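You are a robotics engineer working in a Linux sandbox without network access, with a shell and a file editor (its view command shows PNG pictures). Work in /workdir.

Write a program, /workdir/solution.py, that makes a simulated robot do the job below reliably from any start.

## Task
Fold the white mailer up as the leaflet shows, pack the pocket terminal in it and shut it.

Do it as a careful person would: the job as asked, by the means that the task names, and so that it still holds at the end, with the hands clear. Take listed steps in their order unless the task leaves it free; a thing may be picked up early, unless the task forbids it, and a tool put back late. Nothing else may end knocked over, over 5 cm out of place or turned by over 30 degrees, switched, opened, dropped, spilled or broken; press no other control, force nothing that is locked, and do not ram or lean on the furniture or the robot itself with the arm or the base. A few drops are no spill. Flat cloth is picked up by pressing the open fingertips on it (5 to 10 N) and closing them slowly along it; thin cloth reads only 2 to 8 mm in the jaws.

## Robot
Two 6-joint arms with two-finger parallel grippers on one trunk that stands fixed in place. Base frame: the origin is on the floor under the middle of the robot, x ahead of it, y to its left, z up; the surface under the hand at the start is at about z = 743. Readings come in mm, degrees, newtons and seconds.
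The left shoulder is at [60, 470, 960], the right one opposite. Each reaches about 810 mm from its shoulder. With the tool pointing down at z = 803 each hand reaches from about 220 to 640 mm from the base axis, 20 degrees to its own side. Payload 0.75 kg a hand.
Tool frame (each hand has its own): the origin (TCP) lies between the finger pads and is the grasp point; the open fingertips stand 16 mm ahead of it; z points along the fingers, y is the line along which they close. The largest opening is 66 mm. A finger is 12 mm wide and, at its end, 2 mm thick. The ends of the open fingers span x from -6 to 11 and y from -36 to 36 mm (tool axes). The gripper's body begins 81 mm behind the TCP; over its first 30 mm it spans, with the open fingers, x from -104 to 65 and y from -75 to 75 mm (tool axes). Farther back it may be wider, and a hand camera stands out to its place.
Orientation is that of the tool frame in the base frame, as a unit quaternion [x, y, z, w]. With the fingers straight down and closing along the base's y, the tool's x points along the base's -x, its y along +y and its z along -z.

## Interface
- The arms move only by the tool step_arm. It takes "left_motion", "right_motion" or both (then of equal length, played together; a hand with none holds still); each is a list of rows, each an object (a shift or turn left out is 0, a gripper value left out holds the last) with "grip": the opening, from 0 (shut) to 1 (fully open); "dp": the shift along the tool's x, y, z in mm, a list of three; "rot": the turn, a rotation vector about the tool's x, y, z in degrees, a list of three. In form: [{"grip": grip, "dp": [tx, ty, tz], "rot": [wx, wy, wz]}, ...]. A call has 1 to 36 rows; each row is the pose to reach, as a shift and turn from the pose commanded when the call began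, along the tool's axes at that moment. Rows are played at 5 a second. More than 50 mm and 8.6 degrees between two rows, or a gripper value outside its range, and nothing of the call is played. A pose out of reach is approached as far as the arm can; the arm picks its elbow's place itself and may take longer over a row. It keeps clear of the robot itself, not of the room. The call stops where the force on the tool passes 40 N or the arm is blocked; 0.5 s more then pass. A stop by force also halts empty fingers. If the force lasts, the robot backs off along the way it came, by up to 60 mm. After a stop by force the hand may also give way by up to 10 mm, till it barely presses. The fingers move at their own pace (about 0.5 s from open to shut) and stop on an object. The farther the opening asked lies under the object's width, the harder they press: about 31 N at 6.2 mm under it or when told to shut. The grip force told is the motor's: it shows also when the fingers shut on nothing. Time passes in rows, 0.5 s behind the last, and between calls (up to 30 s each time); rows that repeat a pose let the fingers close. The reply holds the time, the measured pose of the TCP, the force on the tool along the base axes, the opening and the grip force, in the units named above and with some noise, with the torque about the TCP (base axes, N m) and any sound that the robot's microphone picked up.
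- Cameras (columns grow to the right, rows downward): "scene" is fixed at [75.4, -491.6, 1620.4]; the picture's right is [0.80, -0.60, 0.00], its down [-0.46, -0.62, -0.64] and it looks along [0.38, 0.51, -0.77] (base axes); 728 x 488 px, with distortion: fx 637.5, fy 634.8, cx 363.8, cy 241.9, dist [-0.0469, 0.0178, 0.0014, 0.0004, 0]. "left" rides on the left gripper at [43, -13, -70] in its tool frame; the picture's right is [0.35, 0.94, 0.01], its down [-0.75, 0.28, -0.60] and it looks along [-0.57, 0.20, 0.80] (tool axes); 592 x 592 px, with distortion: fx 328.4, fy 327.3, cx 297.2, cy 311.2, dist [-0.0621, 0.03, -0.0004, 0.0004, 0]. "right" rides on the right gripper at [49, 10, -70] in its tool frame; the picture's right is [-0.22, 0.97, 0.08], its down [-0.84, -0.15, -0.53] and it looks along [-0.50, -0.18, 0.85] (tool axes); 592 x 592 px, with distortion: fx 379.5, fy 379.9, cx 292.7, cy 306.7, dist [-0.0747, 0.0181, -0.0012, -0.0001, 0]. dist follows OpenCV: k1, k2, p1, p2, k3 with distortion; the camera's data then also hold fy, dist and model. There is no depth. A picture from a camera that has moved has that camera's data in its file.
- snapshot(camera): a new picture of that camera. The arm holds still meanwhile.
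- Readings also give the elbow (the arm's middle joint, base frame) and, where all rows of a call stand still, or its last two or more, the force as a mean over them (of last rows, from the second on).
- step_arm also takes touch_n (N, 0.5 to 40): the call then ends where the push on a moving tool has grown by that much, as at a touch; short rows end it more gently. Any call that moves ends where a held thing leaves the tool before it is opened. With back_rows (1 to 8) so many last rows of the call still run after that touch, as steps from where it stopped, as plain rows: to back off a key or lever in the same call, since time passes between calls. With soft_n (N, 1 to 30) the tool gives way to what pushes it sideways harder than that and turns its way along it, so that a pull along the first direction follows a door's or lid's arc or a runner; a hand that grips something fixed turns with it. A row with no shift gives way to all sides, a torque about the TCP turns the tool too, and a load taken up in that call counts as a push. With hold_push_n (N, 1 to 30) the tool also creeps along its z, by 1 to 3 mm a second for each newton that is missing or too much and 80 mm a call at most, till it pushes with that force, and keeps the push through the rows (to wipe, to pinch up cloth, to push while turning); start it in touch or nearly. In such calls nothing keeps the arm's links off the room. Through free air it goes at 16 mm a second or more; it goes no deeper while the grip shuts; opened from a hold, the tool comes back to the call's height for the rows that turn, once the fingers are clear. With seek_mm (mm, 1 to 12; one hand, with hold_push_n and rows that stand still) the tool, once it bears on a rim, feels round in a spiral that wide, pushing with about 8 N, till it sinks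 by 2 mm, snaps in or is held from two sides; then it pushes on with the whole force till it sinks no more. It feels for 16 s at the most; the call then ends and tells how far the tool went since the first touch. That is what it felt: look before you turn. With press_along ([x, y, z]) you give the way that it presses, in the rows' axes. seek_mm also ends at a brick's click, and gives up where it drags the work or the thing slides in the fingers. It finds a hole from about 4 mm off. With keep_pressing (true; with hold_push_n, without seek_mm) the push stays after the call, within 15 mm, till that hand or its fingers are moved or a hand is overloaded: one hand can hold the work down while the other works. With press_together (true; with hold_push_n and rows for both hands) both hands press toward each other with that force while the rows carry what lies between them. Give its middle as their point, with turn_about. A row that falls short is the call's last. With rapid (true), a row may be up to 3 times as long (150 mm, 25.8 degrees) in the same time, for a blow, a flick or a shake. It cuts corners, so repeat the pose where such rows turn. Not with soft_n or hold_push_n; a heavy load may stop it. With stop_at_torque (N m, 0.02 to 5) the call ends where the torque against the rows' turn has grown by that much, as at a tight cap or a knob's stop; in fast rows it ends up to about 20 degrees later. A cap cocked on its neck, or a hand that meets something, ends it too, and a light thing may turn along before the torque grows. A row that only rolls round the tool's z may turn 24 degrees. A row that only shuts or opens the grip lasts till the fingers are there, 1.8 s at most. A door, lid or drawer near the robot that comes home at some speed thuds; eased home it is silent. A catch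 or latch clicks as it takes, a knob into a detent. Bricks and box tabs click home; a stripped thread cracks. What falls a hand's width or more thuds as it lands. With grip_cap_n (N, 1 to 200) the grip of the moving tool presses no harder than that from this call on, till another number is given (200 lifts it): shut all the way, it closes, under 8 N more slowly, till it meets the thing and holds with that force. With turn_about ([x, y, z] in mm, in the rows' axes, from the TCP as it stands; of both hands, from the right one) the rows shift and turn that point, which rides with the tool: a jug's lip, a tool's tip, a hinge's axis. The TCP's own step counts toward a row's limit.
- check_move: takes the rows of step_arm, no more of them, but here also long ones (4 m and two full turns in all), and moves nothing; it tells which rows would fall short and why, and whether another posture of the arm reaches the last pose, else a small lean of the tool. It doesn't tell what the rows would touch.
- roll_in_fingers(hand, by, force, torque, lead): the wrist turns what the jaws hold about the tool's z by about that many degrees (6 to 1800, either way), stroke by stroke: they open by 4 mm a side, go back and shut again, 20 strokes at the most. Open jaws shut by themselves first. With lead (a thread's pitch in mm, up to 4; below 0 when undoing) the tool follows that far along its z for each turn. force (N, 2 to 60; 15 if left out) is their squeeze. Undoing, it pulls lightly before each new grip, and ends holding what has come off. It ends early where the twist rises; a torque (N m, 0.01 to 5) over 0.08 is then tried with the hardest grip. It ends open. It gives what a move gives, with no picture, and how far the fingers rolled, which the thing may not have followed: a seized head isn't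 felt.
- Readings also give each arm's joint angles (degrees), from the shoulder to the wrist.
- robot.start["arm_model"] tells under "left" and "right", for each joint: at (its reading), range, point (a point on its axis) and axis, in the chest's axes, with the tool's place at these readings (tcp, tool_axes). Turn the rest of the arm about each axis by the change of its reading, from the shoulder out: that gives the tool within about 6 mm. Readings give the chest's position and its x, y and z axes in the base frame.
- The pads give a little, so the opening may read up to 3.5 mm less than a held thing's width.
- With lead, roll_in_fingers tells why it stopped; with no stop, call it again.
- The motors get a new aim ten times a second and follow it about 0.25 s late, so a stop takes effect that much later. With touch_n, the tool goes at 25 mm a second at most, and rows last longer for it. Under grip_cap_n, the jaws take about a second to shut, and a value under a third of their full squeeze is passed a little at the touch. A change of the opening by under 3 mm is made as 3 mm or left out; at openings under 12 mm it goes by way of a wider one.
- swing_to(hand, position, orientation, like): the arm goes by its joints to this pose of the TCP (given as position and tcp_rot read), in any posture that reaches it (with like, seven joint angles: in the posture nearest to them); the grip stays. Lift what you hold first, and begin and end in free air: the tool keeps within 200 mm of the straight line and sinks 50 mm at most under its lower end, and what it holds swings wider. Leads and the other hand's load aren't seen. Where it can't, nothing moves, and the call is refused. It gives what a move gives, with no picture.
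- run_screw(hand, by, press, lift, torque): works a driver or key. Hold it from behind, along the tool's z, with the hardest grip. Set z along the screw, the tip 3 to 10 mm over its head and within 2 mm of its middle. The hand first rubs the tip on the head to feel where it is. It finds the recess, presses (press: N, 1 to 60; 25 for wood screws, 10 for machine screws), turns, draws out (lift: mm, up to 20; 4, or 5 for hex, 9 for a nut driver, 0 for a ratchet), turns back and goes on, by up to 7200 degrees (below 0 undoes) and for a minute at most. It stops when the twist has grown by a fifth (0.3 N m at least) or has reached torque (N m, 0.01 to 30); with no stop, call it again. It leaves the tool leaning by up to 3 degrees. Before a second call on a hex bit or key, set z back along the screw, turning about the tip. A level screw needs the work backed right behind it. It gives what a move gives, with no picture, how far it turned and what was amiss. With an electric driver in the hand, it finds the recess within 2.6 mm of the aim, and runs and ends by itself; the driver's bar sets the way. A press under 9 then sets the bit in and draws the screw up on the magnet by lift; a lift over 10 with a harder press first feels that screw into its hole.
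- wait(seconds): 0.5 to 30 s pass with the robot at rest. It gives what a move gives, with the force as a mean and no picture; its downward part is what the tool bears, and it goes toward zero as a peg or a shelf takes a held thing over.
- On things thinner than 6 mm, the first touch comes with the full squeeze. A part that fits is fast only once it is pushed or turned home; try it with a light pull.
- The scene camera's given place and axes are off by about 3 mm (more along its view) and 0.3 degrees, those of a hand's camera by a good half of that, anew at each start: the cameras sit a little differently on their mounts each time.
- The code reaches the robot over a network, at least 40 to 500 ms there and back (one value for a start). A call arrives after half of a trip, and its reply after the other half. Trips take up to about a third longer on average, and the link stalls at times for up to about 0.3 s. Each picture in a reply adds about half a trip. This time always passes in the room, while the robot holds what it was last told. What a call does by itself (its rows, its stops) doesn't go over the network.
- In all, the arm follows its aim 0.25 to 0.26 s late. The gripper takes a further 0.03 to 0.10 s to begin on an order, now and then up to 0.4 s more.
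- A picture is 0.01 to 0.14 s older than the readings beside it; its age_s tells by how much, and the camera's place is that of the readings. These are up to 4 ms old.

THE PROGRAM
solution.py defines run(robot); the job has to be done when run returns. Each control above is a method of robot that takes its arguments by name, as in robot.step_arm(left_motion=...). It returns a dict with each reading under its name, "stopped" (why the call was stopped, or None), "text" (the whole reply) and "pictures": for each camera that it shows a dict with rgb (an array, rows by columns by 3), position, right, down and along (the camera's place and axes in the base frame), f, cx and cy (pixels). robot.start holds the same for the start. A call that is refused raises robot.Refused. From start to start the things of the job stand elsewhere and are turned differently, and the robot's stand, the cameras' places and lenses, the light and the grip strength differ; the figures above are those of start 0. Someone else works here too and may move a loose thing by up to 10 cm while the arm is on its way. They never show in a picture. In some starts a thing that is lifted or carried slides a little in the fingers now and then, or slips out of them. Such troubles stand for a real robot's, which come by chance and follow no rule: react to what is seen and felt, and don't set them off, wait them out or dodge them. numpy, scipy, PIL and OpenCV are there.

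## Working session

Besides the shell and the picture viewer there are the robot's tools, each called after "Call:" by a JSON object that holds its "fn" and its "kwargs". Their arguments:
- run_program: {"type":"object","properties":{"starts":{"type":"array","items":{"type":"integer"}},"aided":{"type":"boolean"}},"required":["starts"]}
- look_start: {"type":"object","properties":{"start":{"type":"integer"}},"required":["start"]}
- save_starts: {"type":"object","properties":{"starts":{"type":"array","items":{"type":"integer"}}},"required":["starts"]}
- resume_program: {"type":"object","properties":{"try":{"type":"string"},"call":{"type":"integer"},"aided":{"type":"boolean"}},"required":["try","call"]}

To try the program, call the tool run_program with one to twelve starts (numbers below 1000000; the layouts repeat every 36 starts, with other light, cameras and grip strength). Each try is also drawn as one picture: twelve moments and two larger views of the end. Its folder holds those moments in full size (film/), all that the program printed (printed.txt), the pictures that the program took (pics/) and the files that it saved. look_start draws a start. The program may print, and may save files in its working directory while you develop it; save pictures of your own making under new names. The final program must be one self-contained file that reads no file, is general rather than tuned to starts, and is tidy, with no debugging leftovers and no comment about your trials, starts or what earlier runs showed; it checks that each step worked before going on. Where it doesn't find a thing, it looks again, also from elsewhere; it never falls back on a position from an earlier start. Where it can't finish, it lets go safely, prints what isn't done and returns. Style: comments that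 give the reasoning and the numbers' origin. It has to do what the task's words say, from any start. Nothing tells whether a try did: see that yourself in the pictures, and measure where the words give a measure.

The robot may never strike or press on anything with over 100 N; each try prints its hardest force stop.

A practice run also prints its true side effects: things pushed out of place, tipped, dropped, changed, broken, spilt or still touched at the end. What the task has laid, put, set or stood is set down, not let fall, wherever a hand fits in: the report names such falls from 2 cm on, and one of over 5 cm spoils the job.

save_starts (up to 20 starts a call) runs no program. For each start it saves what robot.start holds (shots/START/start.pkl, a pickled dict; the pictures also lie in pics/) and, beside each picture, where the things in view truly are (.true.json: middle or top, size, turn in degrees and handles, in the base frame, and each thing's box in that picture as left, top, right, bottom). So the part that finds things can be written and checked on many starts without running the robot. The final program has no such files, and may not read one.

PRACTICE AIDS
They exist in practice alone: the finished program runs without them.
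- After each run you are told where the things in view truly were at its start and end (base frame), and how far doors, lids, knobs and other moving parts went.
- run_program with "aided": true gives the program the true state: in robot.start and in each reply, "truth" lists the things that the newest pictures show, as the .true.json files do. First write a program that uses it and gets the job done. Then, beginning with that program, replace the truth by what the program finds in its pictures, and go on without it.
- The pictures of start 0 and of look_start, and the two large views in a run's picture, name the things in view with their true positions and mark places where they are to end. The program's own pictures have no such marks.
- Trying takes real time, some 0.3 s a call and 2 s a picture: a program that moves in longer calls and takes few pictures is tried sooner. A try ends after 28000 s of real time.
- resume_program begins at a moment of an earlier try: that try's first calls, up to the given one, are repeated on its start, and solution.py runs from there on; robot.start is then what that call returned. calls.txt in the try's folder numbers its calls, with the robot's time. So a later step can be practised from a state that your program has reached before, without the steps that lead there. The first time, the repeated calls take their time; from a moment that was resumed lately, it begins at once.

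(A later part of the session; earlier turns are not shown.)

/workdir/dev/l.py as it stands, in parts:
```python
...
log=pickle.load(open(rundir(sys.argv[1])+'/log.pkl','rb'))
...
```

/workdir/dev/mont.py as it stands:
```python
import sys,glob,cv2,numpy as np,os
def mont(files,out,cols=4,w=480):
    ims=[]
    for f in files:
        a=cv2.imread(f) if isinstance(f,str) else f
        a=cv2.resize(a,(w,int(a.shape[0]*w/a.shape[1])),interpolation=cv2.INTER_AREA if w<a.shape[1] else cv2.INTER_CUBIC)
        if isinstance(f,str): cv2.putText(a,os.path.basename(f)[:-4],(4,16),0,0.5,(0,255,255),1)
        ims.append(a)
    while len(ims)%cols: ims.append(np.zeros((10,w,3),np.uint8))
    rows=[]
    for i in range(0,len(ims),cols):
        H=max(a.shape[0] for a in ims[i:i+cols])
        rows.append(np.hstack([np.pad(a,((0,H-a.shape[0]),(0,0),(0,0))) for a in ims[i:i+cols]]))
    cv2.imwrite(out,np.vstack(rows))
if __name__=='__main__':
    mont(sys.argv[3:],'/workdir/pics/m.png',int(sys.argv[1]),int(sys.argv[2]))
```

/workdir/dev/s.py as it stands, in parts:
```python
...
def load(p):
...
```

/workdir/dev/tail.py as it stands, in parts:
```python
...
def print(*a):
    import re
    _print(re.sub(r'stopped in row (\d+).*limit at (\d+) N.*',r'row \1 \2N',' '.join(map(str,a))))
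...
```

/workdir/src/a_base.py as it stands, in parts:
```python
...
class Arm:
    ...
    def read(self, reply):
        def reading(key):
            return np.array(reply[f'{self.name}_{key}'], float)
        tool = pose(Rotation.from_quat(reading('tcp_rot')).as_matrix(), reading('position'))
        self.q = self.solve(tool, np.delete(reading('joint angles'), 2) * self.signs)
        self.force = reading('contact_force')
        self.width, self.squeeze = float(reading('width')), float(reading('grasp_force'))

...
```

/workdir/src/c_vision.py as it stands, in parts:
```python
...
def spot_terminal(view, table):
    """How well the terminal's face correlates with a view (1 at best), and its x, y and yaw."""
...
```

Call:
{"fn": "run_program", "kwargs": {"starts": [22,30,32,27], "aided": true}}

```text
start 22: the program ran to its end; ended at 792 s after 384 calls; force stops 0; side effects: none; picture: runs/081_start22/film.png
truly, at the start (base frame, mm): white mailer middle [392.0, 195.0, 734.0], turned -63.0 degrees; pocket terminal middle [523.0, -139.0, 746.0], turned 106.0 degrees; white mailer inside top [396.0, 197.0, 735.0], turned -63.0 degrees; white mailer left outer wall middle [336.0, 303.0, 734.0], turned to 0.0 degrees (shut 90.0, open 0.0); white mailer left wall top middle [323.0, 328.0, 734.0], turned to 0.0 degrees (shut 90.0, open 0.0); white mailer left back ear middle [410.0, 336.0, 734.0], turned to 0.0 degrees (shut 90.0, open 0.0); white mailer left inner wall middle [311.0, 353.0, 734.0], turned to 0.0 degrees (shut 90.0, open 0.0); white mailer left front ear middle [267.0, 263.0, 734.0], turned to -0.0 degrees (shut 90.0, open 0.0); white mailer back wall middle [465.0, 232.0, 734.0], turned to -0.0 degrees (shut 90.0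, open 0.0); white mailer front wall middle [320.0, 157.0, 734.0], turned to 0.0 degrees (shut 90.0, open 0.0); aerial frame middle [382.0, -514.0, 738.0], turned -51.0 degrees; white mailer left lid wing middle [490.0, 365.0, 734.0], turned to 0.0 degrees (shut 90.0, open 0.0); lower shell middle [527.0, -629.0, 746.0], turned -69.0 degrees; white mailer lid middle [537.0, 270.0, 734.0], turned to -0.0 degrees (shut 90.0, open 0.0); white mailer right outer wall middle [448.0, 86.0, 734.0], turned to 0.0 degrees (shut 90.0, open 0.0); white mailer right back ear middle [518.0, 127.0, 734.0], turned to 0.0 degrees (shut 90.0, open 0.0)
truly, at the end (base frame, mm): white mailer right wall top middle [358.0, -39.0, 786.0], turned to 88.5 degrees (shut 90.0, open 0.0); white mailer left wall top middle [349.0, 148.0, 786.0], turned to 89.0 degrees (shut 90.0, open 0.0); white mailer right lid wing middle [356.0, -34.0, 764.0], turned to 88.1 degrees (shut 90.0, open 0.0); white mailer right outer wall middle [358.0, -41.0, 760.0], turned to 89.5 degrees (shut 90.0, open 0.0); white mailer right inner wall middle [358.0, -37.0, 760.0], turned to 91.5 degrees (shut 90.0, open 0.0); white mailer left lid wing middle [348.0, 143.0, 764.0], turned to 87.8 degrees (shut 90.0, open 0.0); white mailer left outer wall middle [349.0, 150.0, 760.0], turned to 89.5 degrees (shut 90.0, open 0.0); white mailer left inner wall middle [349.0, 146.0, 760.0], turned to 91.2 degrees (shut 90.0, open 0.0); white mailer lid middle [353.0, 54.0, 784.0], turned to 90.9 degrees (shut 90.0, open 0.0); white mailer back wall middle [409.0, 57.0, 760.0], turned to 91.3 degrees (shut 90.0, open 0.0); white mailer front wall middle [297.0, 52.0, 759.0], turned to 89.1 degrees (shut 90.0, open 0.0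); white mailer tuck flap middle [299.0, 52.0, 758.0], turned to 88.7 degrees (shut 90.0, open 0.0); round speaker middle [482.0, -382.0, 737.0], turned -78.0 degrees; stripe reader middle [372.0, -411.0, 737.0], turned -102.0 degrees; flat battery middle [600.0, -374.0, 737.0], turned -62.0 degrees; mailer leaflet middle [793.0, 156.0, 865.0], turned -85.0 degrees
truly, parts that move: white mailer left outer wall turns from 90 (shut) to 0 (open) degrees: 0 at the start, 0 to 90.5 on the way, 89.5 at the end; white mailer left wall top turns from 90 (shut) to 0 (open) degrees: 0 at the start, -0.3 to 100.9 on the way, 89 at the end; white mailer left back ear turns from 90 (shut) to 0 (open) degrees: 0 at the start, -13.2 to 160.4 on the way, 89.5 at the end; white mailer left inner wall turns from 90 (shut) to 0 (open) degrees: 0 at the start, 0 to 109.7 on the way, 91.2 at the end; white mailer left front ear turns from 90 (shut) to 0 (open) degrees: -0 at the start, -36.5 to 162.9 on the way, 89.5 at the end; white mailer back wall turns from 90 (shut) to 0 (open) degrees: -0 at the start, -0 to 146 on the way, 91.3 at the end; white mailer front wall turns from 90 (shut) to 0 (open) degrees: 0 at the start, 0 to 152.2 on the way, 89.1 at the end; white mailer left lid wing turns from 90 (shut) to 0 (open) degrees: 0 at the start, -10.2 to 88 on the way, 87.8 at the end
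27 cal [389.3 198.8 -62.7] [-2.7  3.8] 0.5 7
47 T [389 198 -63] q91   
56 T [371 130 -88] q82 LFE=7 LBE=5  
65 T [396  64 -88] q78 [2.1 1.5 0.2] LFE=1  
93 cal [393.   61.2 -87.6] [-4.   2.2] 2.9 20
99 rise -1 -3.2
112 T [362  53 -88] q83 BW=45  
118 rise 1 -1.7
130 T [359  52 -88] q78 FW=54 RFE=13  
141 T [371  49 -90] q81 RFE=-3  
155 T [370  49 -90] q77 FW=107 LFE=1(-15) RFE=-2(-10)  
168 T [370  49 -90] q66 BW=83 LLW=0(-10) LBE=-2  
184 T [370  50 -90] q69 BW=74 LBE=92  
198 T [370  49 -90] q69 RBE=94  
212 T [359  57 -88] q74 FW=85 LFE=90 RFE=-12  
225 T [361  57 -88] q74 RFE=96  
240 T [360  55 -88] q74 LOW=41  
255 T [360  55 -88] q74 ROW=43  
  !! 264 ['heard: click, click']
273 T [361  57 -88] q73 BW=89 ROW=88 RWT=72(89) RIW=90  
  !! 279 ['heard: click, click']
287 T [362  59 -88] q75 LOW=90 LWT=84 LIW=90 RWT=90 RFE=90  
298 T [362  59 -88] q74 L=-27 LWT=90  
318 T [354  59 -91] q73   
332 T [355  59 -92] q76 L=-3 TF=56  
343 T [354  57 -91] q73 [ 3.  -0.2  0.2] LLW=90  
354 T [349  59 -91] q72 [ 2.8 -0.2  0.4] RLW=87  
361 T [346  59 -91] q82 L=43  
384 T [348  57 -87] q80 L=93 TF=90  
cpu 60

start 30: the program ran to its end; ended at 817 s after 409 calls; force stops 1, the hardest at 47 N; side effects: none; picture: runs/081_start30/film.png
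truly, at the start (base frame, mm): white mailer middle [380.0, 271.0, 732.0], turned -92.0 degrees; pocket terminal middle [329.0, -143.0, 744.0], turned 3.0 degrees; white mailer inside top [384.0, 271.0, 733.0], turned -92.0 degrees; white mailer right inner wall middle [375.0, 93.0, 732.0], turned to 0.0 degrees (shut 90.0, open 0.0); white mailer right wall top middle [376.0, 121.0, 732.0], turned to 0.0 degrees (shut 90.0, open 0.0); white mailer right front ear middle [296.0, 156.0, 732.0], turned to -0.0 degrees (shut 90.0, open 0.0); white mailer right outer wall middle [377.0, 149.0, 732.0], turned to 0.0 degrees (shut 90.0, open 0.0); white mailer right back ear middle [457.0, 151.0, 732.0], turned to 0.0 degrees (shut 90.0, open 0.0); white mailer front wall middle [299.0, 273.0, 732.0], turned to 0.0 degrees (shut 90.0, open 0.0); white mailer left wall top middle [385.0, 421.0, 732.0], turned to 0.0 degrees (shut 90.0, open 0.0); white mailer left inner wall middle [386.0, 449.0, 732.0], turned to 0.0 degrees (shut 90.0, open 0.0); white mailer left outer wall middle [384.0, 393.0, 732.0], turned to 0.0 degrees (shut 90.0, open 0.0); white mailer left back ear middle [464.0, 386.0, 732.0], turned to 0.0 degrees (shut 90.0, open 0.0); white mailer left front ear middle [303.0, 391.0, 732.0], turned to -0.0 degrees (shut 90.0, open 0.0); white mailer right lid wing middle [542.0, 159.0, 732.0], turned to 0.0 degrees (shut 90.0, open 0.0); white mailer back wall middle [462.0, 269.0, 732.0], turned to -0.0 degrees (shut 90.0, open 0.0)
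truly, at the end (base frame, mm): white mailer right wall top middle [375.0, -30.0, 784.0], turned to 89.0 degrees (shut 90.0, open 0.0); white mailer left wall top middle [355.0, 156.0, 784.0], turned to 88.9 degrees (shut 90.0, open 0.0); white mailer right lid wing middle [373.0, -25.0, 762.0], turned to 88.1 degrees (shut 90.0, open 0.0); white mailer right outer wall middle [375.0, -33.0, 758.0], turned to 89.5 degrees (shut 90.0, open 0.0); white mailer right inner wall middle [375.0, -28.0, 758.0], turned to 91.1 degrees (shut 90.0, open 0.0); white mailer left lid wing middle [354.0, 150.0, 762.0], turned to 87.9 degrees (shut 90.0, open 0.0); white mailer left outer wall middle [355.0, 158.0, 758.0], turned to 89.5 degrees (shut 90.0, open 0.0); white mailer left inner wall middle [355.0, 154.0, 758.0], turned to 91.3 degrees (shut 90.0, open 0.0); white mailer lid middle [365.0, 63.0, 782.0], turned to 90.8 degrees (shut 90.0, open 0.0); white mailer back wall middle [420.0, 69.0, 758.0], turned to 91.4 degrees (shut 90.0, open 0.0); white mailer front wall middle [309.0, 57.0, 757.0], turned to 89.1 degrees (shut 90.0, open 0.0); white mailer tuck flap middle [311.0, 57.0, 757.0], turned to 88.7 degrees (shut 90.0, open 0.0); round speaker middle [390.0, -370.0, 735.0], turned -139.0 degrees; stripe reader middle [311.0, -404.0, 736.0], turned -100.0 degrees; flat battery middle [546.0, -379.0, 736.0], turned -60.0 degrees; mailer leaflet middle [722.0, 112.0, 864.0], turned -102.0 degrees
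truly, parts that move: white mailer right inner wall turns from 90 (shut) to 0 (open) degrees: 0 at the start, 0 to 108.3 on the way, 91.1 at the end; white mailer right wall top turns from 90 (shut) to 0 (open) degrees: 0 at the start, -0.6 to 101 on the way, 89 at the end; white mailer right front ear turns from 90 (shut) to 0 (open) degrees: -0 at the start, -53.7 to 172 on the way, 89.5 at the end; white mailer right outer wall turns from 90 (shut) to 0 (open) degrees: 0 at the start, 0 to 90.5 on the way, 89.5 at the end; white mailer right back ear turns from 90 (shut) to 0 (open) degrees: 0 at the start, -6.4 to 165.7 on the way, 89.5 at the end; white mailer front wall turns from 90 (shut) to 0 (open) degrees: 0 at the start, 0 to 156.1 on the way, 89.1 at the end; white mailer left wall top turns from 90 (shut) to 0 (open) degrees: 0 at the start, -0.4 to 102.7 on the way, 88.9 at the end; white mailer left inner wall turns from 90 (shut) to 0 (open) degrees: 0 at the start, 0 to 102.5 on the way, 91.3 at the end
27 cal [387.5 263.2 -92.4] [ 7.5 -7.8] 2.1 6
45 T [388 263 -92] q75   
54 T [325 212 -90] q78   
bringing the blank between the hands: row 14 47N
68 T [325 212 -90] q80   
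77 T [ 338  168 -103] q78   
82 T [ 338  169 -103] q71   
91 T [336  74 -86] q81 [-2.1  0.1 -0.4]   
119 cal [337.7  75.8 -86.9] [ 6.7 -6.2] -0.4 19
125 rise -1 -0.6
138 T [360  51 -89] q83 BW=48 LBE=15  
144 rise 1 -1.3
156 T [360  51 -88] q80 FW=55 RFE=11  
167 T [372  49 -89] q82 RFE=-2  
181 T [371  49 -89] q80 FW=87 LFE=-24 RFE=-24  
194 T [365  51 -87] q77 BW=80 LBE=2  
210 T [365  50 -87] q78 BW=71 LBE=96  
224 T [365  51 -87] q82 RBE=95  
237 T [369  49 -87] q81 LFE=95  
250 T [371  50 -87] q81 RFE=95  
266 T [363  54 -88] q81 LOW=42  
281 T [364  55 -88] q82 ROW=43  
  !! 291 ['heard: click, click']
300 T [364  57 -88] q76 BW=89 ROW=89 RWT=95 RIW=45(91)  
  !! 306 ['heard: click, click']
314 T [368  56 -89] q77 LOW=89 LWT=72(89) LIW=90 RWT=90 RIW=90 RFE=90 RBE=90  
325 T [370  57 -89] q81 L=-26 LWT=90 LFE=90 LBE=90  
343 T [370  58 -89] q83   
357 T [370  58 -89] q83 L=-3 TF=53  
368 T [368  56 -89] q80 LLW=89  
379 T [367  58 -89] q78 [ 2.5 -1.  -0.5] L=-8 RLW=92  
386 T [365  59 -89] q85 L=43 RLW=86  
409 T [371  56 -84] q82 L=92 TF=112(89)  
cpu 65

start 32: the program ran to its end; ended at 892 s after 475 calls; force stops 0; side effects: none; picture: runs/081_start32/film.png
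truly, at the start (base frame, mm): white mailer middle [433.0, 206.0, 733.0], turned -66.0 degrees; pocket terminal middle [641.0, -107.0, 746.0], turned -89.0 degrees; white mailer inside top [437.0, 208.0, 734.0], turned -66.0 degrees; lower shell middle [371.0, -654.0, 745.0], turned -115.0 degrees; tested board middle [523.0, -557.0, 752.0], turned -63.0 degrees; white mailer left front ear middle [312.0, 282.0, 733.0], turned to -0.0 degrees (shut 90.0, open 0.0); board rest middle [523.0, -557.0, 739.0], turned -63.0 degrees; white mailer front wall middle [358.0, 174.0, 733.0], turned to 0.0 degrees (shut 90.0, open 0.0); white mailer left outer wall middle [385.0, 318.0, 733.0], turned to 0.0 degrees (shut 90.0, open 0.0); aerial frame middle [314.0, -477.0, 738.0], turned -87.0 degrees; white mailer left wall top middle [373.0, 344.0, 733.0], turned to 0.0 degrees (shut 90.0, open 0.0); white mailer left inner wall middle [362.0, 370.0, 733.0], turned to 0.0 degrees (shut 90.0, open 0.0); white mailer left back ear middle [460.0, 346.0, 733.0], turned to 0.0 degrees (shut 90.0, open 0.0); white mailer back wall middle [509.0, 239.0, 733.0], turned to -0.0 degrees (shut 90.0, open 0.0); white mailer right front ear middle [406.0, 66.0, 733.0], turned to -0.0 degrees (shut 90.0, open 0.0); stripe reader middle [353.0, -396.0, 737.0], turned -117.0 degrees
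truly, at the end (base frame, mm): white mailer middle [364.0, 56.0, 733.0], turned -88.0 degrees; pocket terminal middle [602.0, -276.0, 746.0], turned -88.0 degrees; white mailer inside top [368.0, 56.0, 734.0], turned -88.0 degrees; flat battery middle [502.0, -414.0, 737.0], turned -66.0 degrees; round speaker middle [410.0, -388.0, 737.0], turned -128.0 degrees; tested board middle [523.0, -557.0, 752.0], turned -63.0 degrees; carton of seal labels middle [815.0, -436.0, 858.0], turned -100.0 degrees; board rest middle [523.0, -557.0, 739.0], turned -63.0 degrees; stripe reader middle [353.0, -396.0, 737.0], turned -117.0 degrees; carton of user guides middle [815.0, -432.0, 774.0], turned -95.0 degrees; aerial frame middle [314.0, -477.0, 738.0], turned -87.0 degrees; white mailer left lid wing middle [443.0, 165.0, 836.0], turned to -1.3 degrees (shut 90.0, open 0.0); white mailer right lid wing middle [451.0, -48.0, 836.0], turned to -0.9 degrees (shut 90.0, open 0.0); white mailer tuck flap middle [481.0, 60.0, 904.0], turned to 0.0 degrees (shut 90.0, open 0.0); lower shell middle [371.0, -654.0, 745.0], turned -115.0 degrees; white mailer left wall top middle [361.0, 149.0, 785.0], turned to 88.5 degrees (shut 90.0, open 0.0)
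truly, parts that move: white mailer left front ear turns from 90 (shut) to 0 (open) degrees: -0 at the start, -53.3 to 166.7 on the way, 89.5 at the end; white mailer front wall turns from 90 (shut) to 0 (open) degrees: 0 at the start, 0 to 156.1 on the way, 89.7 at the end; white mailer left outer wall turns from 90 (shut) to 0 (open) degrees: 0 at the start, -0.2 to 90.5 on the way, 89.5 at the end; white mailer left wall top turns from 90 (shut) to 0 (open) degrees: 0 at the start, -0.3 to 99.2 on the way, 88.5 at the end; white mailer left inner wall turns from 90 (shut) to 0 (open) degrees: 0 at the start, 0 to 102.5 on the way, 91.9 at the end; white mailer left back ear turns from 90 (shut) to 0 (open) degrees: 0 at the start, -11.8 to 163.2 on the way, 89.5 at the end; white mailer back wall turns from 90 (shut) to 0 (open) degrees: -0 at the start, -0 to 145.4 on the way, 89 at the end; white mailer right front ear turns from 90 (shut) to 0 (open) degrees: -0 at the start, -53.3 to 172 on the way, 89.5 at the end
27 cal [435.3 209.7 -66.5] [2.3 3.7] -0.3 7
49 T [435 210 -66] q91   
58 T [377 109 -66] q86   
bringing the blank between the hands: the left arm has no posture for the push
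64 T [377 109 -66] q86   
bringing the blank between the hands: the left arm has no posture for the push
69 T [377 109 -66] q87   
bringing the blank between the hands: the left arm has no posture for the push
74 T [377 109 -66] q87   
83 T [425 -19 -68] q88   
92 T [415  47 -86] q89   
120 cal [413.6  46.  -86.3] [0.6 3. ] 1.1 20
126 rise -1 -1.2
139 T [363  52 -88] q81 BW=48 LBE=14  
145 rise 1 -0.9
157 T [365  52 -88] q79 FW=55 L=-5 RFE=14  
168 T [377  49 -90] q81 RFE=-2  
176 T [372  56 -87] q80   
190 T [372  56 -87] q81 FW=87 LFE=-24 RFE=-24  
203 T [372  57 -87] q76 BW=84 LBE=-2  
219 T [371  56 -87] q78 BW=76 LBE=96  
233 T [371  56 -87] q82 RBE=94  
247 T [362  54 -88] q80 LFE=91  
260 T [364  54 -88] q83 RFE=97  
275 T [363  53 -88] q81 LOW=43  
290 T [365  53 -88] q81 ROW=42  
  !! 299 ['heard: click, click']
308 T [364  53 -88] q82 BW=86 L=3 ROW=90 RWT=52(88) RIW=90 RFE=98(90)  
  !! 316 ['heard: click, click']
324 T [366  57 -88] q85 LOW=89 LWT=53(88) LIW=90 RWT=90 RFE=90  
335 T [366  58 -88] q82 L=-26 LWT=90 LBE=90  
packing the terminal: the terminal is not in sight
350 T [366  58 -88] q82   
packing the terminal: a place is out of the right arm's reach
376 T [366  58 -88] q82   
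packing the terminal: a place is out of the right arm's reach
402 T [365  58 -88] q82   
packing the terminal: a place is out of the right arm's reach
428 T [366  59 -88] q82   
packing the terminal: a place is out of the right arm's reach
454 T [366  58 -88] q82   
packing the terminal: a place is out of the right arm's reach
475 UNFINISHED packing the terminal
cpu 89

start 27: the program ran to its end; ended at 785 s after 380 calls; force stops 0; side effects: none; picture: runs/081_start27/film.png
truly, at the start (base frame, mm): white mailer middle [313.0, 202.0, 741.0], turned -77.0 degrees; pocket terminal middle [513.0, 25.0, 754.0], turned -119.0 degrees; white mailer inside top [317.0, 203.0, 742.0], turned -77.0 degrees; white mailer right inner wall middle [353.0, 28.0, 741.0], turned to 0.0 degrees (shut 90.0, open 0.0); white mailer right wall top middle [347.0, 56.0, 741.0], turned to 0.0 degrees (shut 90.0, open 0.0); white mailer right outer wall middle [340.0, 83.0, 741.0], turned to 0.0 degrees (shut 90.0, open 0.0); white mailer right front ear middle [261.0, 69.0, 741.0], turned to -0.0 degrees (shut 90.0, open 0.0); white mailer right back ear middle [418.0, 105.0, 741.0], turned to 0.0 degrees (shut 90.0, open 0.0); white mailer right lid wing middle [498.0, 135.0, 741.0], turned to 0.0 degrees (shut 90.0, open 0.0); white mailer left outer wall middle [285.0, 321.0, 741.0], turned to 0.0 degrees (shut 90.0, open 0.0); white mailer left wall top middle [279.0, 348.0, 741.0], turned to 0.0 degrees (shut 90.0, open 0.0); white mailer left back ear middle [365.0, 335.0, 741.0], turned to 0.0 degrees (shut 90.0, open 0.0); white mailer left inner wall middle [273.0, 375.0, 741.0], turned to 0.0 degrees (shut 90.0, open 0.0); white mailer front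 wall middle [233.0, 183.0, 741.0], turned to 0.0 degrees (shut 90.0, open 0.0); white mailer left front ear middle [208.0, 298.0, 741.0], turned to -0.0 degrees (shut 90.0, open 0.0); white mailer back wall middle [393.0, 221.0, 741.0], turned to -0.0 degrees (shut 90.0, open 0.0)
truly, at the end (base frame, mm): white mailer right wall top middle [365.0, -42.0, 793.0], turned to 89.3 degrees (shut 90.0, open 0.0); white mailer left wall top middle [343.0, 145.0, 793.0], turned to 88.6 degrees (shut 90.0, open 0.0); white mailer right lid wing middle [363.0, -36.0, 772.0], turned to 88.8 degrees (shut 90.0, open 0.0); white mailer right outer wall middle [365.0, -44.0, 767.0], turned to 89.5 degrees (shut 90.0, open 0.0); white mailer right inner wall middle [365.0, -39.0, 768.0], turned to 89.9 degrees (shut 90.0, open 0.0); white mailer left lid wing middle [342.0, 139.0, 772.0], turned to 87.9 degrees (shut 90.0, open 0.0); white mailer left outer wall middle [343.0, 147.0, 767.0], turned to 89.5 degrees (shut 90.0, open 0.0); white mailer left inner wall middle [344.0, 142.0, 768.0], turned to 91.6 degrees (shut 90.0, open 0.0); white mailer lid middle [354.0, 51.0, 791.0], turned to 90.9 degrees (shut 90.0, open 0.0); white mailer back wall middle [409.0, 58.0, 767.0], turned to 91.3 degrees (shut 90.0, open 0.0); white mailer front wall middle [298.0, 45.0, 767.0], turned to 89.2 degrees (shut 90.0, open 0.0); white mailer tuck flap middle [300.0, 45.0, 766.0], turned to 88.6 degrees (shut 90.0, open 0.0); flat battery middle [445.0, -355.0, 745.0], turned -75.0 degrees; stripe reader middle [300.0, -372.0, 745.0], turned -84.0 degrees; mailer leaflet middle [677.0, 352.0, 873.0], turned -75.0 degrees; round speaker middle [397.0, -409.0, 744.0], turned -109.0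 degrees
truly, parts that move: white mailer right inner wall turns from 90 (shut) to 0 (open) degrees: 0 at the start, 0 to 106.1 on the way, 89.9 at the end; white mailer right wall top turns from 90 (shut) to 0 (open) degrees: 0 at the start, -0.5 to 101.6 on the way, 89.3 at the end; white mailer right outer wall turns from 90 (shut) to 0 (open) degrees: 0 at the start, 0 to 90.5 on the way, 89.5 at the end; white mailer right front ear turns from 90 (shut) to 0 (open) degrees: -0 at the start, -39.7 to 172 on the way, 89.5 at the end; white mailer right back ear turns from 90 (shut) to 0 (open) degrees: 0 at the start, -7.6 to 165.7 on the way, 89.5 at the end; white mailer right lid wing turns from 90 (shut) to 0 (open) degrees: 0 at the start, -0.8 to 88.8 on the way, 88.8 at the end; white mailer left outer wall turns from 90 (shut) to 0 (open) degrees: 0 at the start, 0 to 90.5 on the way, 89.5 at the end; white mailer left wall top turns from 90 (shut) to 0 (open) degrees: 0 at the start, -0.2 to 102 on the way, 88.6 at the end
27 cal [316.5 202.9 -77. ] [3.5 0.9] 1.6 7
45 T [317 203 -77] q91   
54 T [ 289  137 -100] q90   
63 T [288  69 -88] q88   
91 cal [287.3  68.8 -87.8] [2.3 0.8] 2.6 20
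97 rise -1 -1.6
110 T [360  56 -88] q81 BW=45 LBE=12  
116 rise 1 -1.6
128 T [361  55 -88] q79 FW=53 RFE=11  
139 T [370  55 -90] q80 L=-5 RFE=1  
153 T [370  54 -90] q78 FW=84 LFE=-17 RFE=-17  
166 T [365  55 -89] q71 BW=84 LBE=-2  
182 T [365  55 -89] q76 BW=76 LBE=92  
196 T [365  55 -88] q78 RBE=94  
209 T [366  54 -88] q79 LFE=97  
222 T [369  56 -88] q79 RFE=96  
237 T [369  53 -88] q79 BW=71 LOW=42  
252 T [369  54 -88] q78 ROW=42  
  !! 261 ['heard: click, click']
270 T [369  53 -88] q75 BW=90 LFE=92 ROW=88 RWT=60(88) RIW=90  
  !! 277 ['heard: click, click']
285 T [363  53 -88] q80 L=1 LOW=89 LWT=79(89) LIW=90 RWT=90 RFE=90  
296 T [362  52 -88] q78 L=-27 LWT=90  
314 T [361  52 -88] q83   
328 T [360  55 -88] q75 L=-3 TF=50  
339 T [355  52 -88] q80 LLW=91  
350 T [353  55 -88] q78 L=-8 RLW=87  
357 T [351  54 -88] q85 L=43  
380 T [356  52 -84] q81 L=93 TF=84  
cpu 61
```

```bash
cd /workdir/dev; cat l.py; cat s.py; cat v.py; python - <<'E'
import pickle
L=pickle.load(open('/workdir/runs/081_start32/log.pkl','rb'))
for i in list(range(27,49))+list(range(335,378)):
    l=L[i];r=l['r']
    print(i+1,l['control'],[w for w in l['where'] if w not in('attempt','_logged','call','do','steps','main','run')][-4:],list(r['pictures']),r.get('right_position'),r.get('right_width'))
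E
```

```text
# l.py run from to : readings of logged calls in the mailer's frame
exec(open('s.py').read())
log=pickle.load(open(rundir(sys.argv[1])+'/log.pkl','rb'))
for i in range(int(sys.argv[2])-1,min(len(log),int(sys.argv[3]))):
    l=log[i]
    if l['control']=='snapshot' or 'view' in l['where']: continue
    j=_loads(l['state']);B=inverse(j.mailer.frame);o=[]
    for a in j.rig.arms.values(): o+=[a.name[0].upper(),np.round((B@a.aim.pose)[:3,3]).astype(int),'e',(B@a.tip())[:3,3]-(B@a.aim.pose)[:3,3],'F',np.round(B[:3,:3]@a.force).astype(int),'w%.0f'%a.width]
    print(i+1,l['control'][:4],[w for w in l['where'] if w not in('move','call','turn_joints','step','attempt','perform','swing','play')][-1],*o,'STOP'*bool(l['r']['stopped']))
# load the real source as a namespace + helpers for offline work
import glob,pickle,json,sys,os,time
exec(''.join(open(f).read() for f in sorted(glob.glob('/workdir/src/*.py'))))
sys.path.insert(0,'/workdir/dev')
from mont import mont
np.set_printoptions(precision=1, suppress=True, linewidth=200)
def start(s): return pickle.load(open(f'/workdir/shots/{s}/start.pkl','rb'))
def truth(s):
    T={}
    for c in ['scene','left','right']:
        for t in json.load(open(f'/workdir/shots/{s}/pics/000_{c}.true.json'))['things']: T[t['name'].replace('white mailer ','')]=t
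    return T
def show(ims,cols=3,w=480):
    if os.path.exists('/workdir/pics/m.png'): os.remove('/workdir/pics/m.png')
    mont(ims,'/workdir/pics/m.png',cols,w)
def rundir(p): return sorted(glob.glob('/workdir/runs/*'))[-1] if p=='-' else sorted(glob.glob(f'/workdir/runs/{p}*'))[0]
import io,traceback
exec(open('/workdir/dev/tail.py').read().split('OFFSET=')[0])
def load(p):
    "views of a run: list of (log number, View, truth dict, job state at that time)"
    log=pickle.load(open(rundir(p)+'/log.pkl','rb'));out=[]
    for i,l in enumerate(log):
        for c,pic in l['r'].get('pictures',{}).items():
            j=_loads(l['state']);arm={'left':j.rig.arms[-1],'right':j.rig.arms[1],'scene':getattr(j.rig,'stand',None) or Stand()}[c]
            out.append((i+1,lambda pic=pic,arm=arm:View({**pic,'rgb':cv2.imdecode(pic['rgb'],1)},arm),{t['name'].replace('white mailer ',''):t for t in l['r'].get('truth',[])},j,l['where']))
    return out
# v.py run cols width [lognumbers | camera name]  -> pics/m.png from the log's pictures
import sys,glob,pickle,cv2,os,numpy as np
sys.path.insert(0,'/workdir/dev')
from mont import mont
if os.path.exists('/workdir/pics/m.png'): os.remove('/workdir/pics/m.png')
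d=sorted(glob.glob('/workdir/runs/*'))[-1] if sys.argv[1]=='-' else sorted(glob.glob(f'/workdir/runs/{sys.argv[1]}*'))[0]
log=pickle.load(open(d+'/log.pkl','rb'));ims=[];sel=sys.argv[4:]
def want(i): return any(x==str(i) or ('-' in x and int(x.split('-')[0])<=i<=int(x.split('-')[1])) for x in sel if x[0].isdigit()) or not any(x[0].isdigit() for x in sel)
cams=[x for x in sel if not x[0].isdigit()]
for i,l in enumerate(log):
    for c,p in l['r'].get('pictures',{}).items():
        if want(i+1) and (not cams or c in cams):
            a=p['rgb']; a=cv2.imdecode(a,1) if a.ndim<3 else a
            a=a[...,::-1].copy();cv2.putText(a,f"{i+1} {c}",(4,28),0,1,(0,255,255),2);ims.append(a)
print(d,len(ims));mont(ims,'/workdir/pics/m.png',int(sys.argv[2]),int(sys.argv[3]))
28 snapshot ['carry_terminal', 'find_terminal', 'overviews', 'picture'] ['scene'] None None
29 swing_to ['overviews', 'view', 'swing', 'turn_joints'] [] [326.0, -105.1, 1027.3] 66.0
30 snapshot ['find_terminal', 'overviews', 'view', 'picture'] ['right'] None None
31 swing_to ['park_terminal', 'carry_terminal', 'swing', 'turn_joints'] [] [542.9, -111.6, 853.2] 66.0
32 step_arm ['carry_terminal', 'move', 'move', 'play'] [] [566.0, -106.6, 828.2] 66.0
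33 snapshot ['park_terminal', 'carry_terminal', 'picture'] ['right'] None None
34 step_arm ['carry_terminal', 'move', 'move', 'play'] [] [564.0, -108.4, 826.1] 66.0
35 snapshot ['park_terminal', 'carry_terminal', 'picture'] ['right'] None None
36 step_arm ['carry_terminal', 'move', 'move', 'play'] [] [625.1, -93.6, 758.9] 60.5
37 step_arm ['carry_terminal', 'move', 'move', 'play'] [] [617.4, -186.7, 778.7] 60.4
38 step_arm ['carry_terminal', 'move', 'move', 'play'] [] [617.6, -185.1, 769.0] 60.4
39 step_arm ['set_down', 'move', 'move', 'play'] [] [618.8, -185.0, 779.2] 63.0
40 step_arm ['carry_terminal', 'move', 'move', 'play'] [] [619.8, -186.4, 884.2] 66.0
41 swing_to ['find_terminal', 'overviews', 'park', 'turn_joints'] [] [527.6, -517.0, 1147.1] 66.0
42 snapshot ['park_terminal', 'find_terminal', 'overviews', 'picture'] ['scene'] None None
43 swing_to ['overviews', 'view', 'swing', 'turn_joints'] [] [326.0, -105.0, 1027.2] 66.0
44 snapshot ['find_terminal', 'overviews', 'view', 'picture'] ['right'] None None
45 swing_to ['look', 'view', 'swing', 'turn_joints'] [] [326.0, -105.0, 1027.1] 66.0
46 snapshot ['look', 'look', 'view', 'picture'] ['left'] None None
47 swing_to ['look', 'view', 'swing', 'turn_joints'] [] [440.4, 21.0, 912.0] 66.0
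48 snapshot ['look', 'look', 'view', 'picture'] ['right'] None None
49 snapshot ['park_terminal', 'look', 'look', 'picture'] ['scene'] None None
336 swing_to ['find_terminal', 'overviews', 'park', 'turn_joints'] [] [383.5, -99.6, 909.4] 65.6
337 swing_to ['find_terminal', 'overviews', 'park', 'turn_joints'] [] [444.8, -431.9, 1062.0] 65.6
338 snapshot ['carry_terminal', 'find_terminal', 'overviews', 'picture'] ['scene'] None None
339 swing_to ['overviews', 'view', 'swing', 'turn_joints'] [] [326.8, -104.6, 1026.9] 65.6
340 snapshot ['find_terminal', 'overviews', 'view', 'picture'] ['right'] None None
341 swing_to ['pack', 'carry_terminal', 'swing', 'turn_joints'] [] [537.9, -205.9, 851.1] 65.6
342 step_arm ['carry_terminal', 'move', 'move', 'play'] [] [560.4, -199.6, 826.6] 65.6
343 snapshot ['pack', 'carry_terminal', 'picture'] ['right'] None None
344 step_arm ['carry_terminal', 'move', 'move', 'play'] [] [557.9, -197.8, 825.7] 65.6
345 snapshot ['pack', 'carry_terminal', 'picture'] ['right'] None None
346 swing_to ['look', 'view', 'swing', 'turn_joints'] [] [557.7, -198.0, 825.5] 65.6
347 snapshot ['look', 'look', 'view', 'picture'] ['left'] None None
348 swing_to ['look', 'view', 'swing', 'turn_joints'] [] [383.2, -98.1, 909.8] 65.6
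349 snapshot ['look', 'look', 'view', 'picture'] ['right'] None None
350 snapshot ['packed', 'look', 'look', 'picture'] ['scene'] None None
351 swing_to ['find_terminal', 'overviews', 'park', 'turn_joints'] [] [383.1, -97.9, 910.1] 65.6
352 swing_to ['find_terminal', 'overviews', 'park', 'turn_joints'] [] [445.3, -430.5, 1061.4] 65.6
353 snapshot ['packed', 'find_terminal', 'overviews', 'picture'] ['scene'] None None
354 swing_to ['overviews', 'view', 'swing', 'turn_joints'] [] [326.9, -104.3, 1026.7] 65.6
355 snapshot ['find_terminal', 'overviews', 'view', 'picture'] ['right'] None None
356 swing_to ['find_terminal', 'overviews', 'park', 'turn_joints'] [] [328.6, -487.1, 1037.6] 65.6
357 snapshot ['carry_terminal', 'find_terminal', 'overviews', 'picture'] ['scene'] None None
358 swing_to ['overviews', 'view', 'swing', 'turn_joints'] [] [326.6, -104.5, 1026.3] 65.6
359 snapshot ['find_terminal', 'overviews', 'view', 'picture'] ['right'] None None
360 swing_to ['pack', 'carry_terminal', 'swing', 'turn_joints'] [] [542.7, -237.0, 872.6] 65.6
361 step_arm ['carry_terminal', 'move', 'move', 'play'] [] [560.4, -242.9, 842.1] 65.6
362 snapshot ['pack', 'carry_terminal', 'picture'] ['right'] None None
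363 step_arm ['carry_terminal', 'move', 'move', 'play'] [] [556.5, -240.2, 840.7] 65.6
364 snapshot ['pack', 'carry_terminal', 'picture'] ['right'] None None
365 step_arm ['carry_terminal', 'move', 'move', 'play'] [] [605.7, -255.4, 761.4] 60.5
366 step_arm ['carry_terminal', 'move', 'move', 'play'] [] [602.1, -257.8, 784.7] 60.5
367 step_arm ['set_down', 'move', 'move', 'play'] [] [603.6, -256.7, 782.7] 63.0
368 step_arm ['withdraw', 'move', 'move', 'play'] [] [603.3, -256.5, 783.6] 66.0
369 step_arm ['withdraw', 'move', 'move', 'play'] [] [574.2, -246.1, 850.8] 66.0
370 step_arm ['withdraw', 'move', 'move', 'play'] [] [577.3, -300.4, 901.6] 66.0
371 step_arm ['withdraw', 'move', 'move', 'play'] [] [580.7, -372.0, 940.2] 66.0
372 swing_to ['look', 'view', 'swing', 'turn_joints'] [] [580.3, -371.9, 940.1] 66.0
373 snapshot ['look', 'look', 'view', 'picture'] ['left'] None None
374 swing_to ['look', 'view', 'swing', 'turn_joints'] [] [382.9, -97.8, 909.3] 66.0
375 snapshot ['look', 'look', 'view', 'picture'] ['right'] None None
376 snapshot ['packed', 'look', 'look', 'picture'] ['scene'] None None
377 swing_to ['find_terminal', 'overviews', 'park', 'turn_joints'] [] [382.9, -97.6, 909.6] 66.0
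378 swing_to ['find_terminal', 'overviews', 'park', 'turn_joints'] [] [445.7, -431.3, 1061.7] 66.0
```

```bash
cd /workdir/dev && python v.py 081_start32 3 480 338-345 362-364; cat > t1.py <<'E'
exec(open('s.py').read())
V=load('081_start32')
for n,v,T,j,w in V:
    if n in (33,35,44,338,340,343,345,355,359,362,364,388,390):
        t=T.get('pocket terminal');print(n,*spot_terminal(v(),j.mailer.table),t and (t['centre'],t['yaw']))
E
python t1.py
```

```text
/workdir/runs/081_start32 6
33 0.8283349275588989 [ 643. -104.    0.] ([641.0, -107.0, 746.0], -89.0)
35 0.8251346349716187 [ 643. -104.    0.] ([641.0, -107.0, 746.0], -89.0)
44 0.8269170522689819 [ 642. -195.    1.] ([635.0, -198.0, 746.0], -90.0)
338 0.40539589524269104 [232. 488.  88.] None
340 0.8396164774894714 [ 640. -197.    0.] ([635.0, -198.0, 746.0], -90.0)
343 0.8576880693435669 [ 637. -196.    0.] ([635.0, -198.0, 746.0], -90.0)
345 0.5448337197303772 [ 613. -268.    2.] ([613.0, -270.0, 746.0], -88.0)
355 0.8303090333938599 [ 620. -271.    2.] ([613.0, -270.0, 746.0], -88.0)
359 0.807572603225708 [ 617. -269.    2.] ([613.0, -270.0, 746.0], -88.0)
362 0.840679407119751 [ 614. -268.    2.] ([613.0, -270.0, 746.0], -88.0)
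364 0.852331280708313 [ 614. -268.    2.] ([613.0, -270.0, 746.0], -88.0)
388 0.8564790487289429 [ 611. -269.    2.] ([610.0, -270.0, 746.0], -88.0)
390 0.8635287880897522 [ 611. -269.    2.] ([610.0, -270.0, 746.0], -88.0)
```

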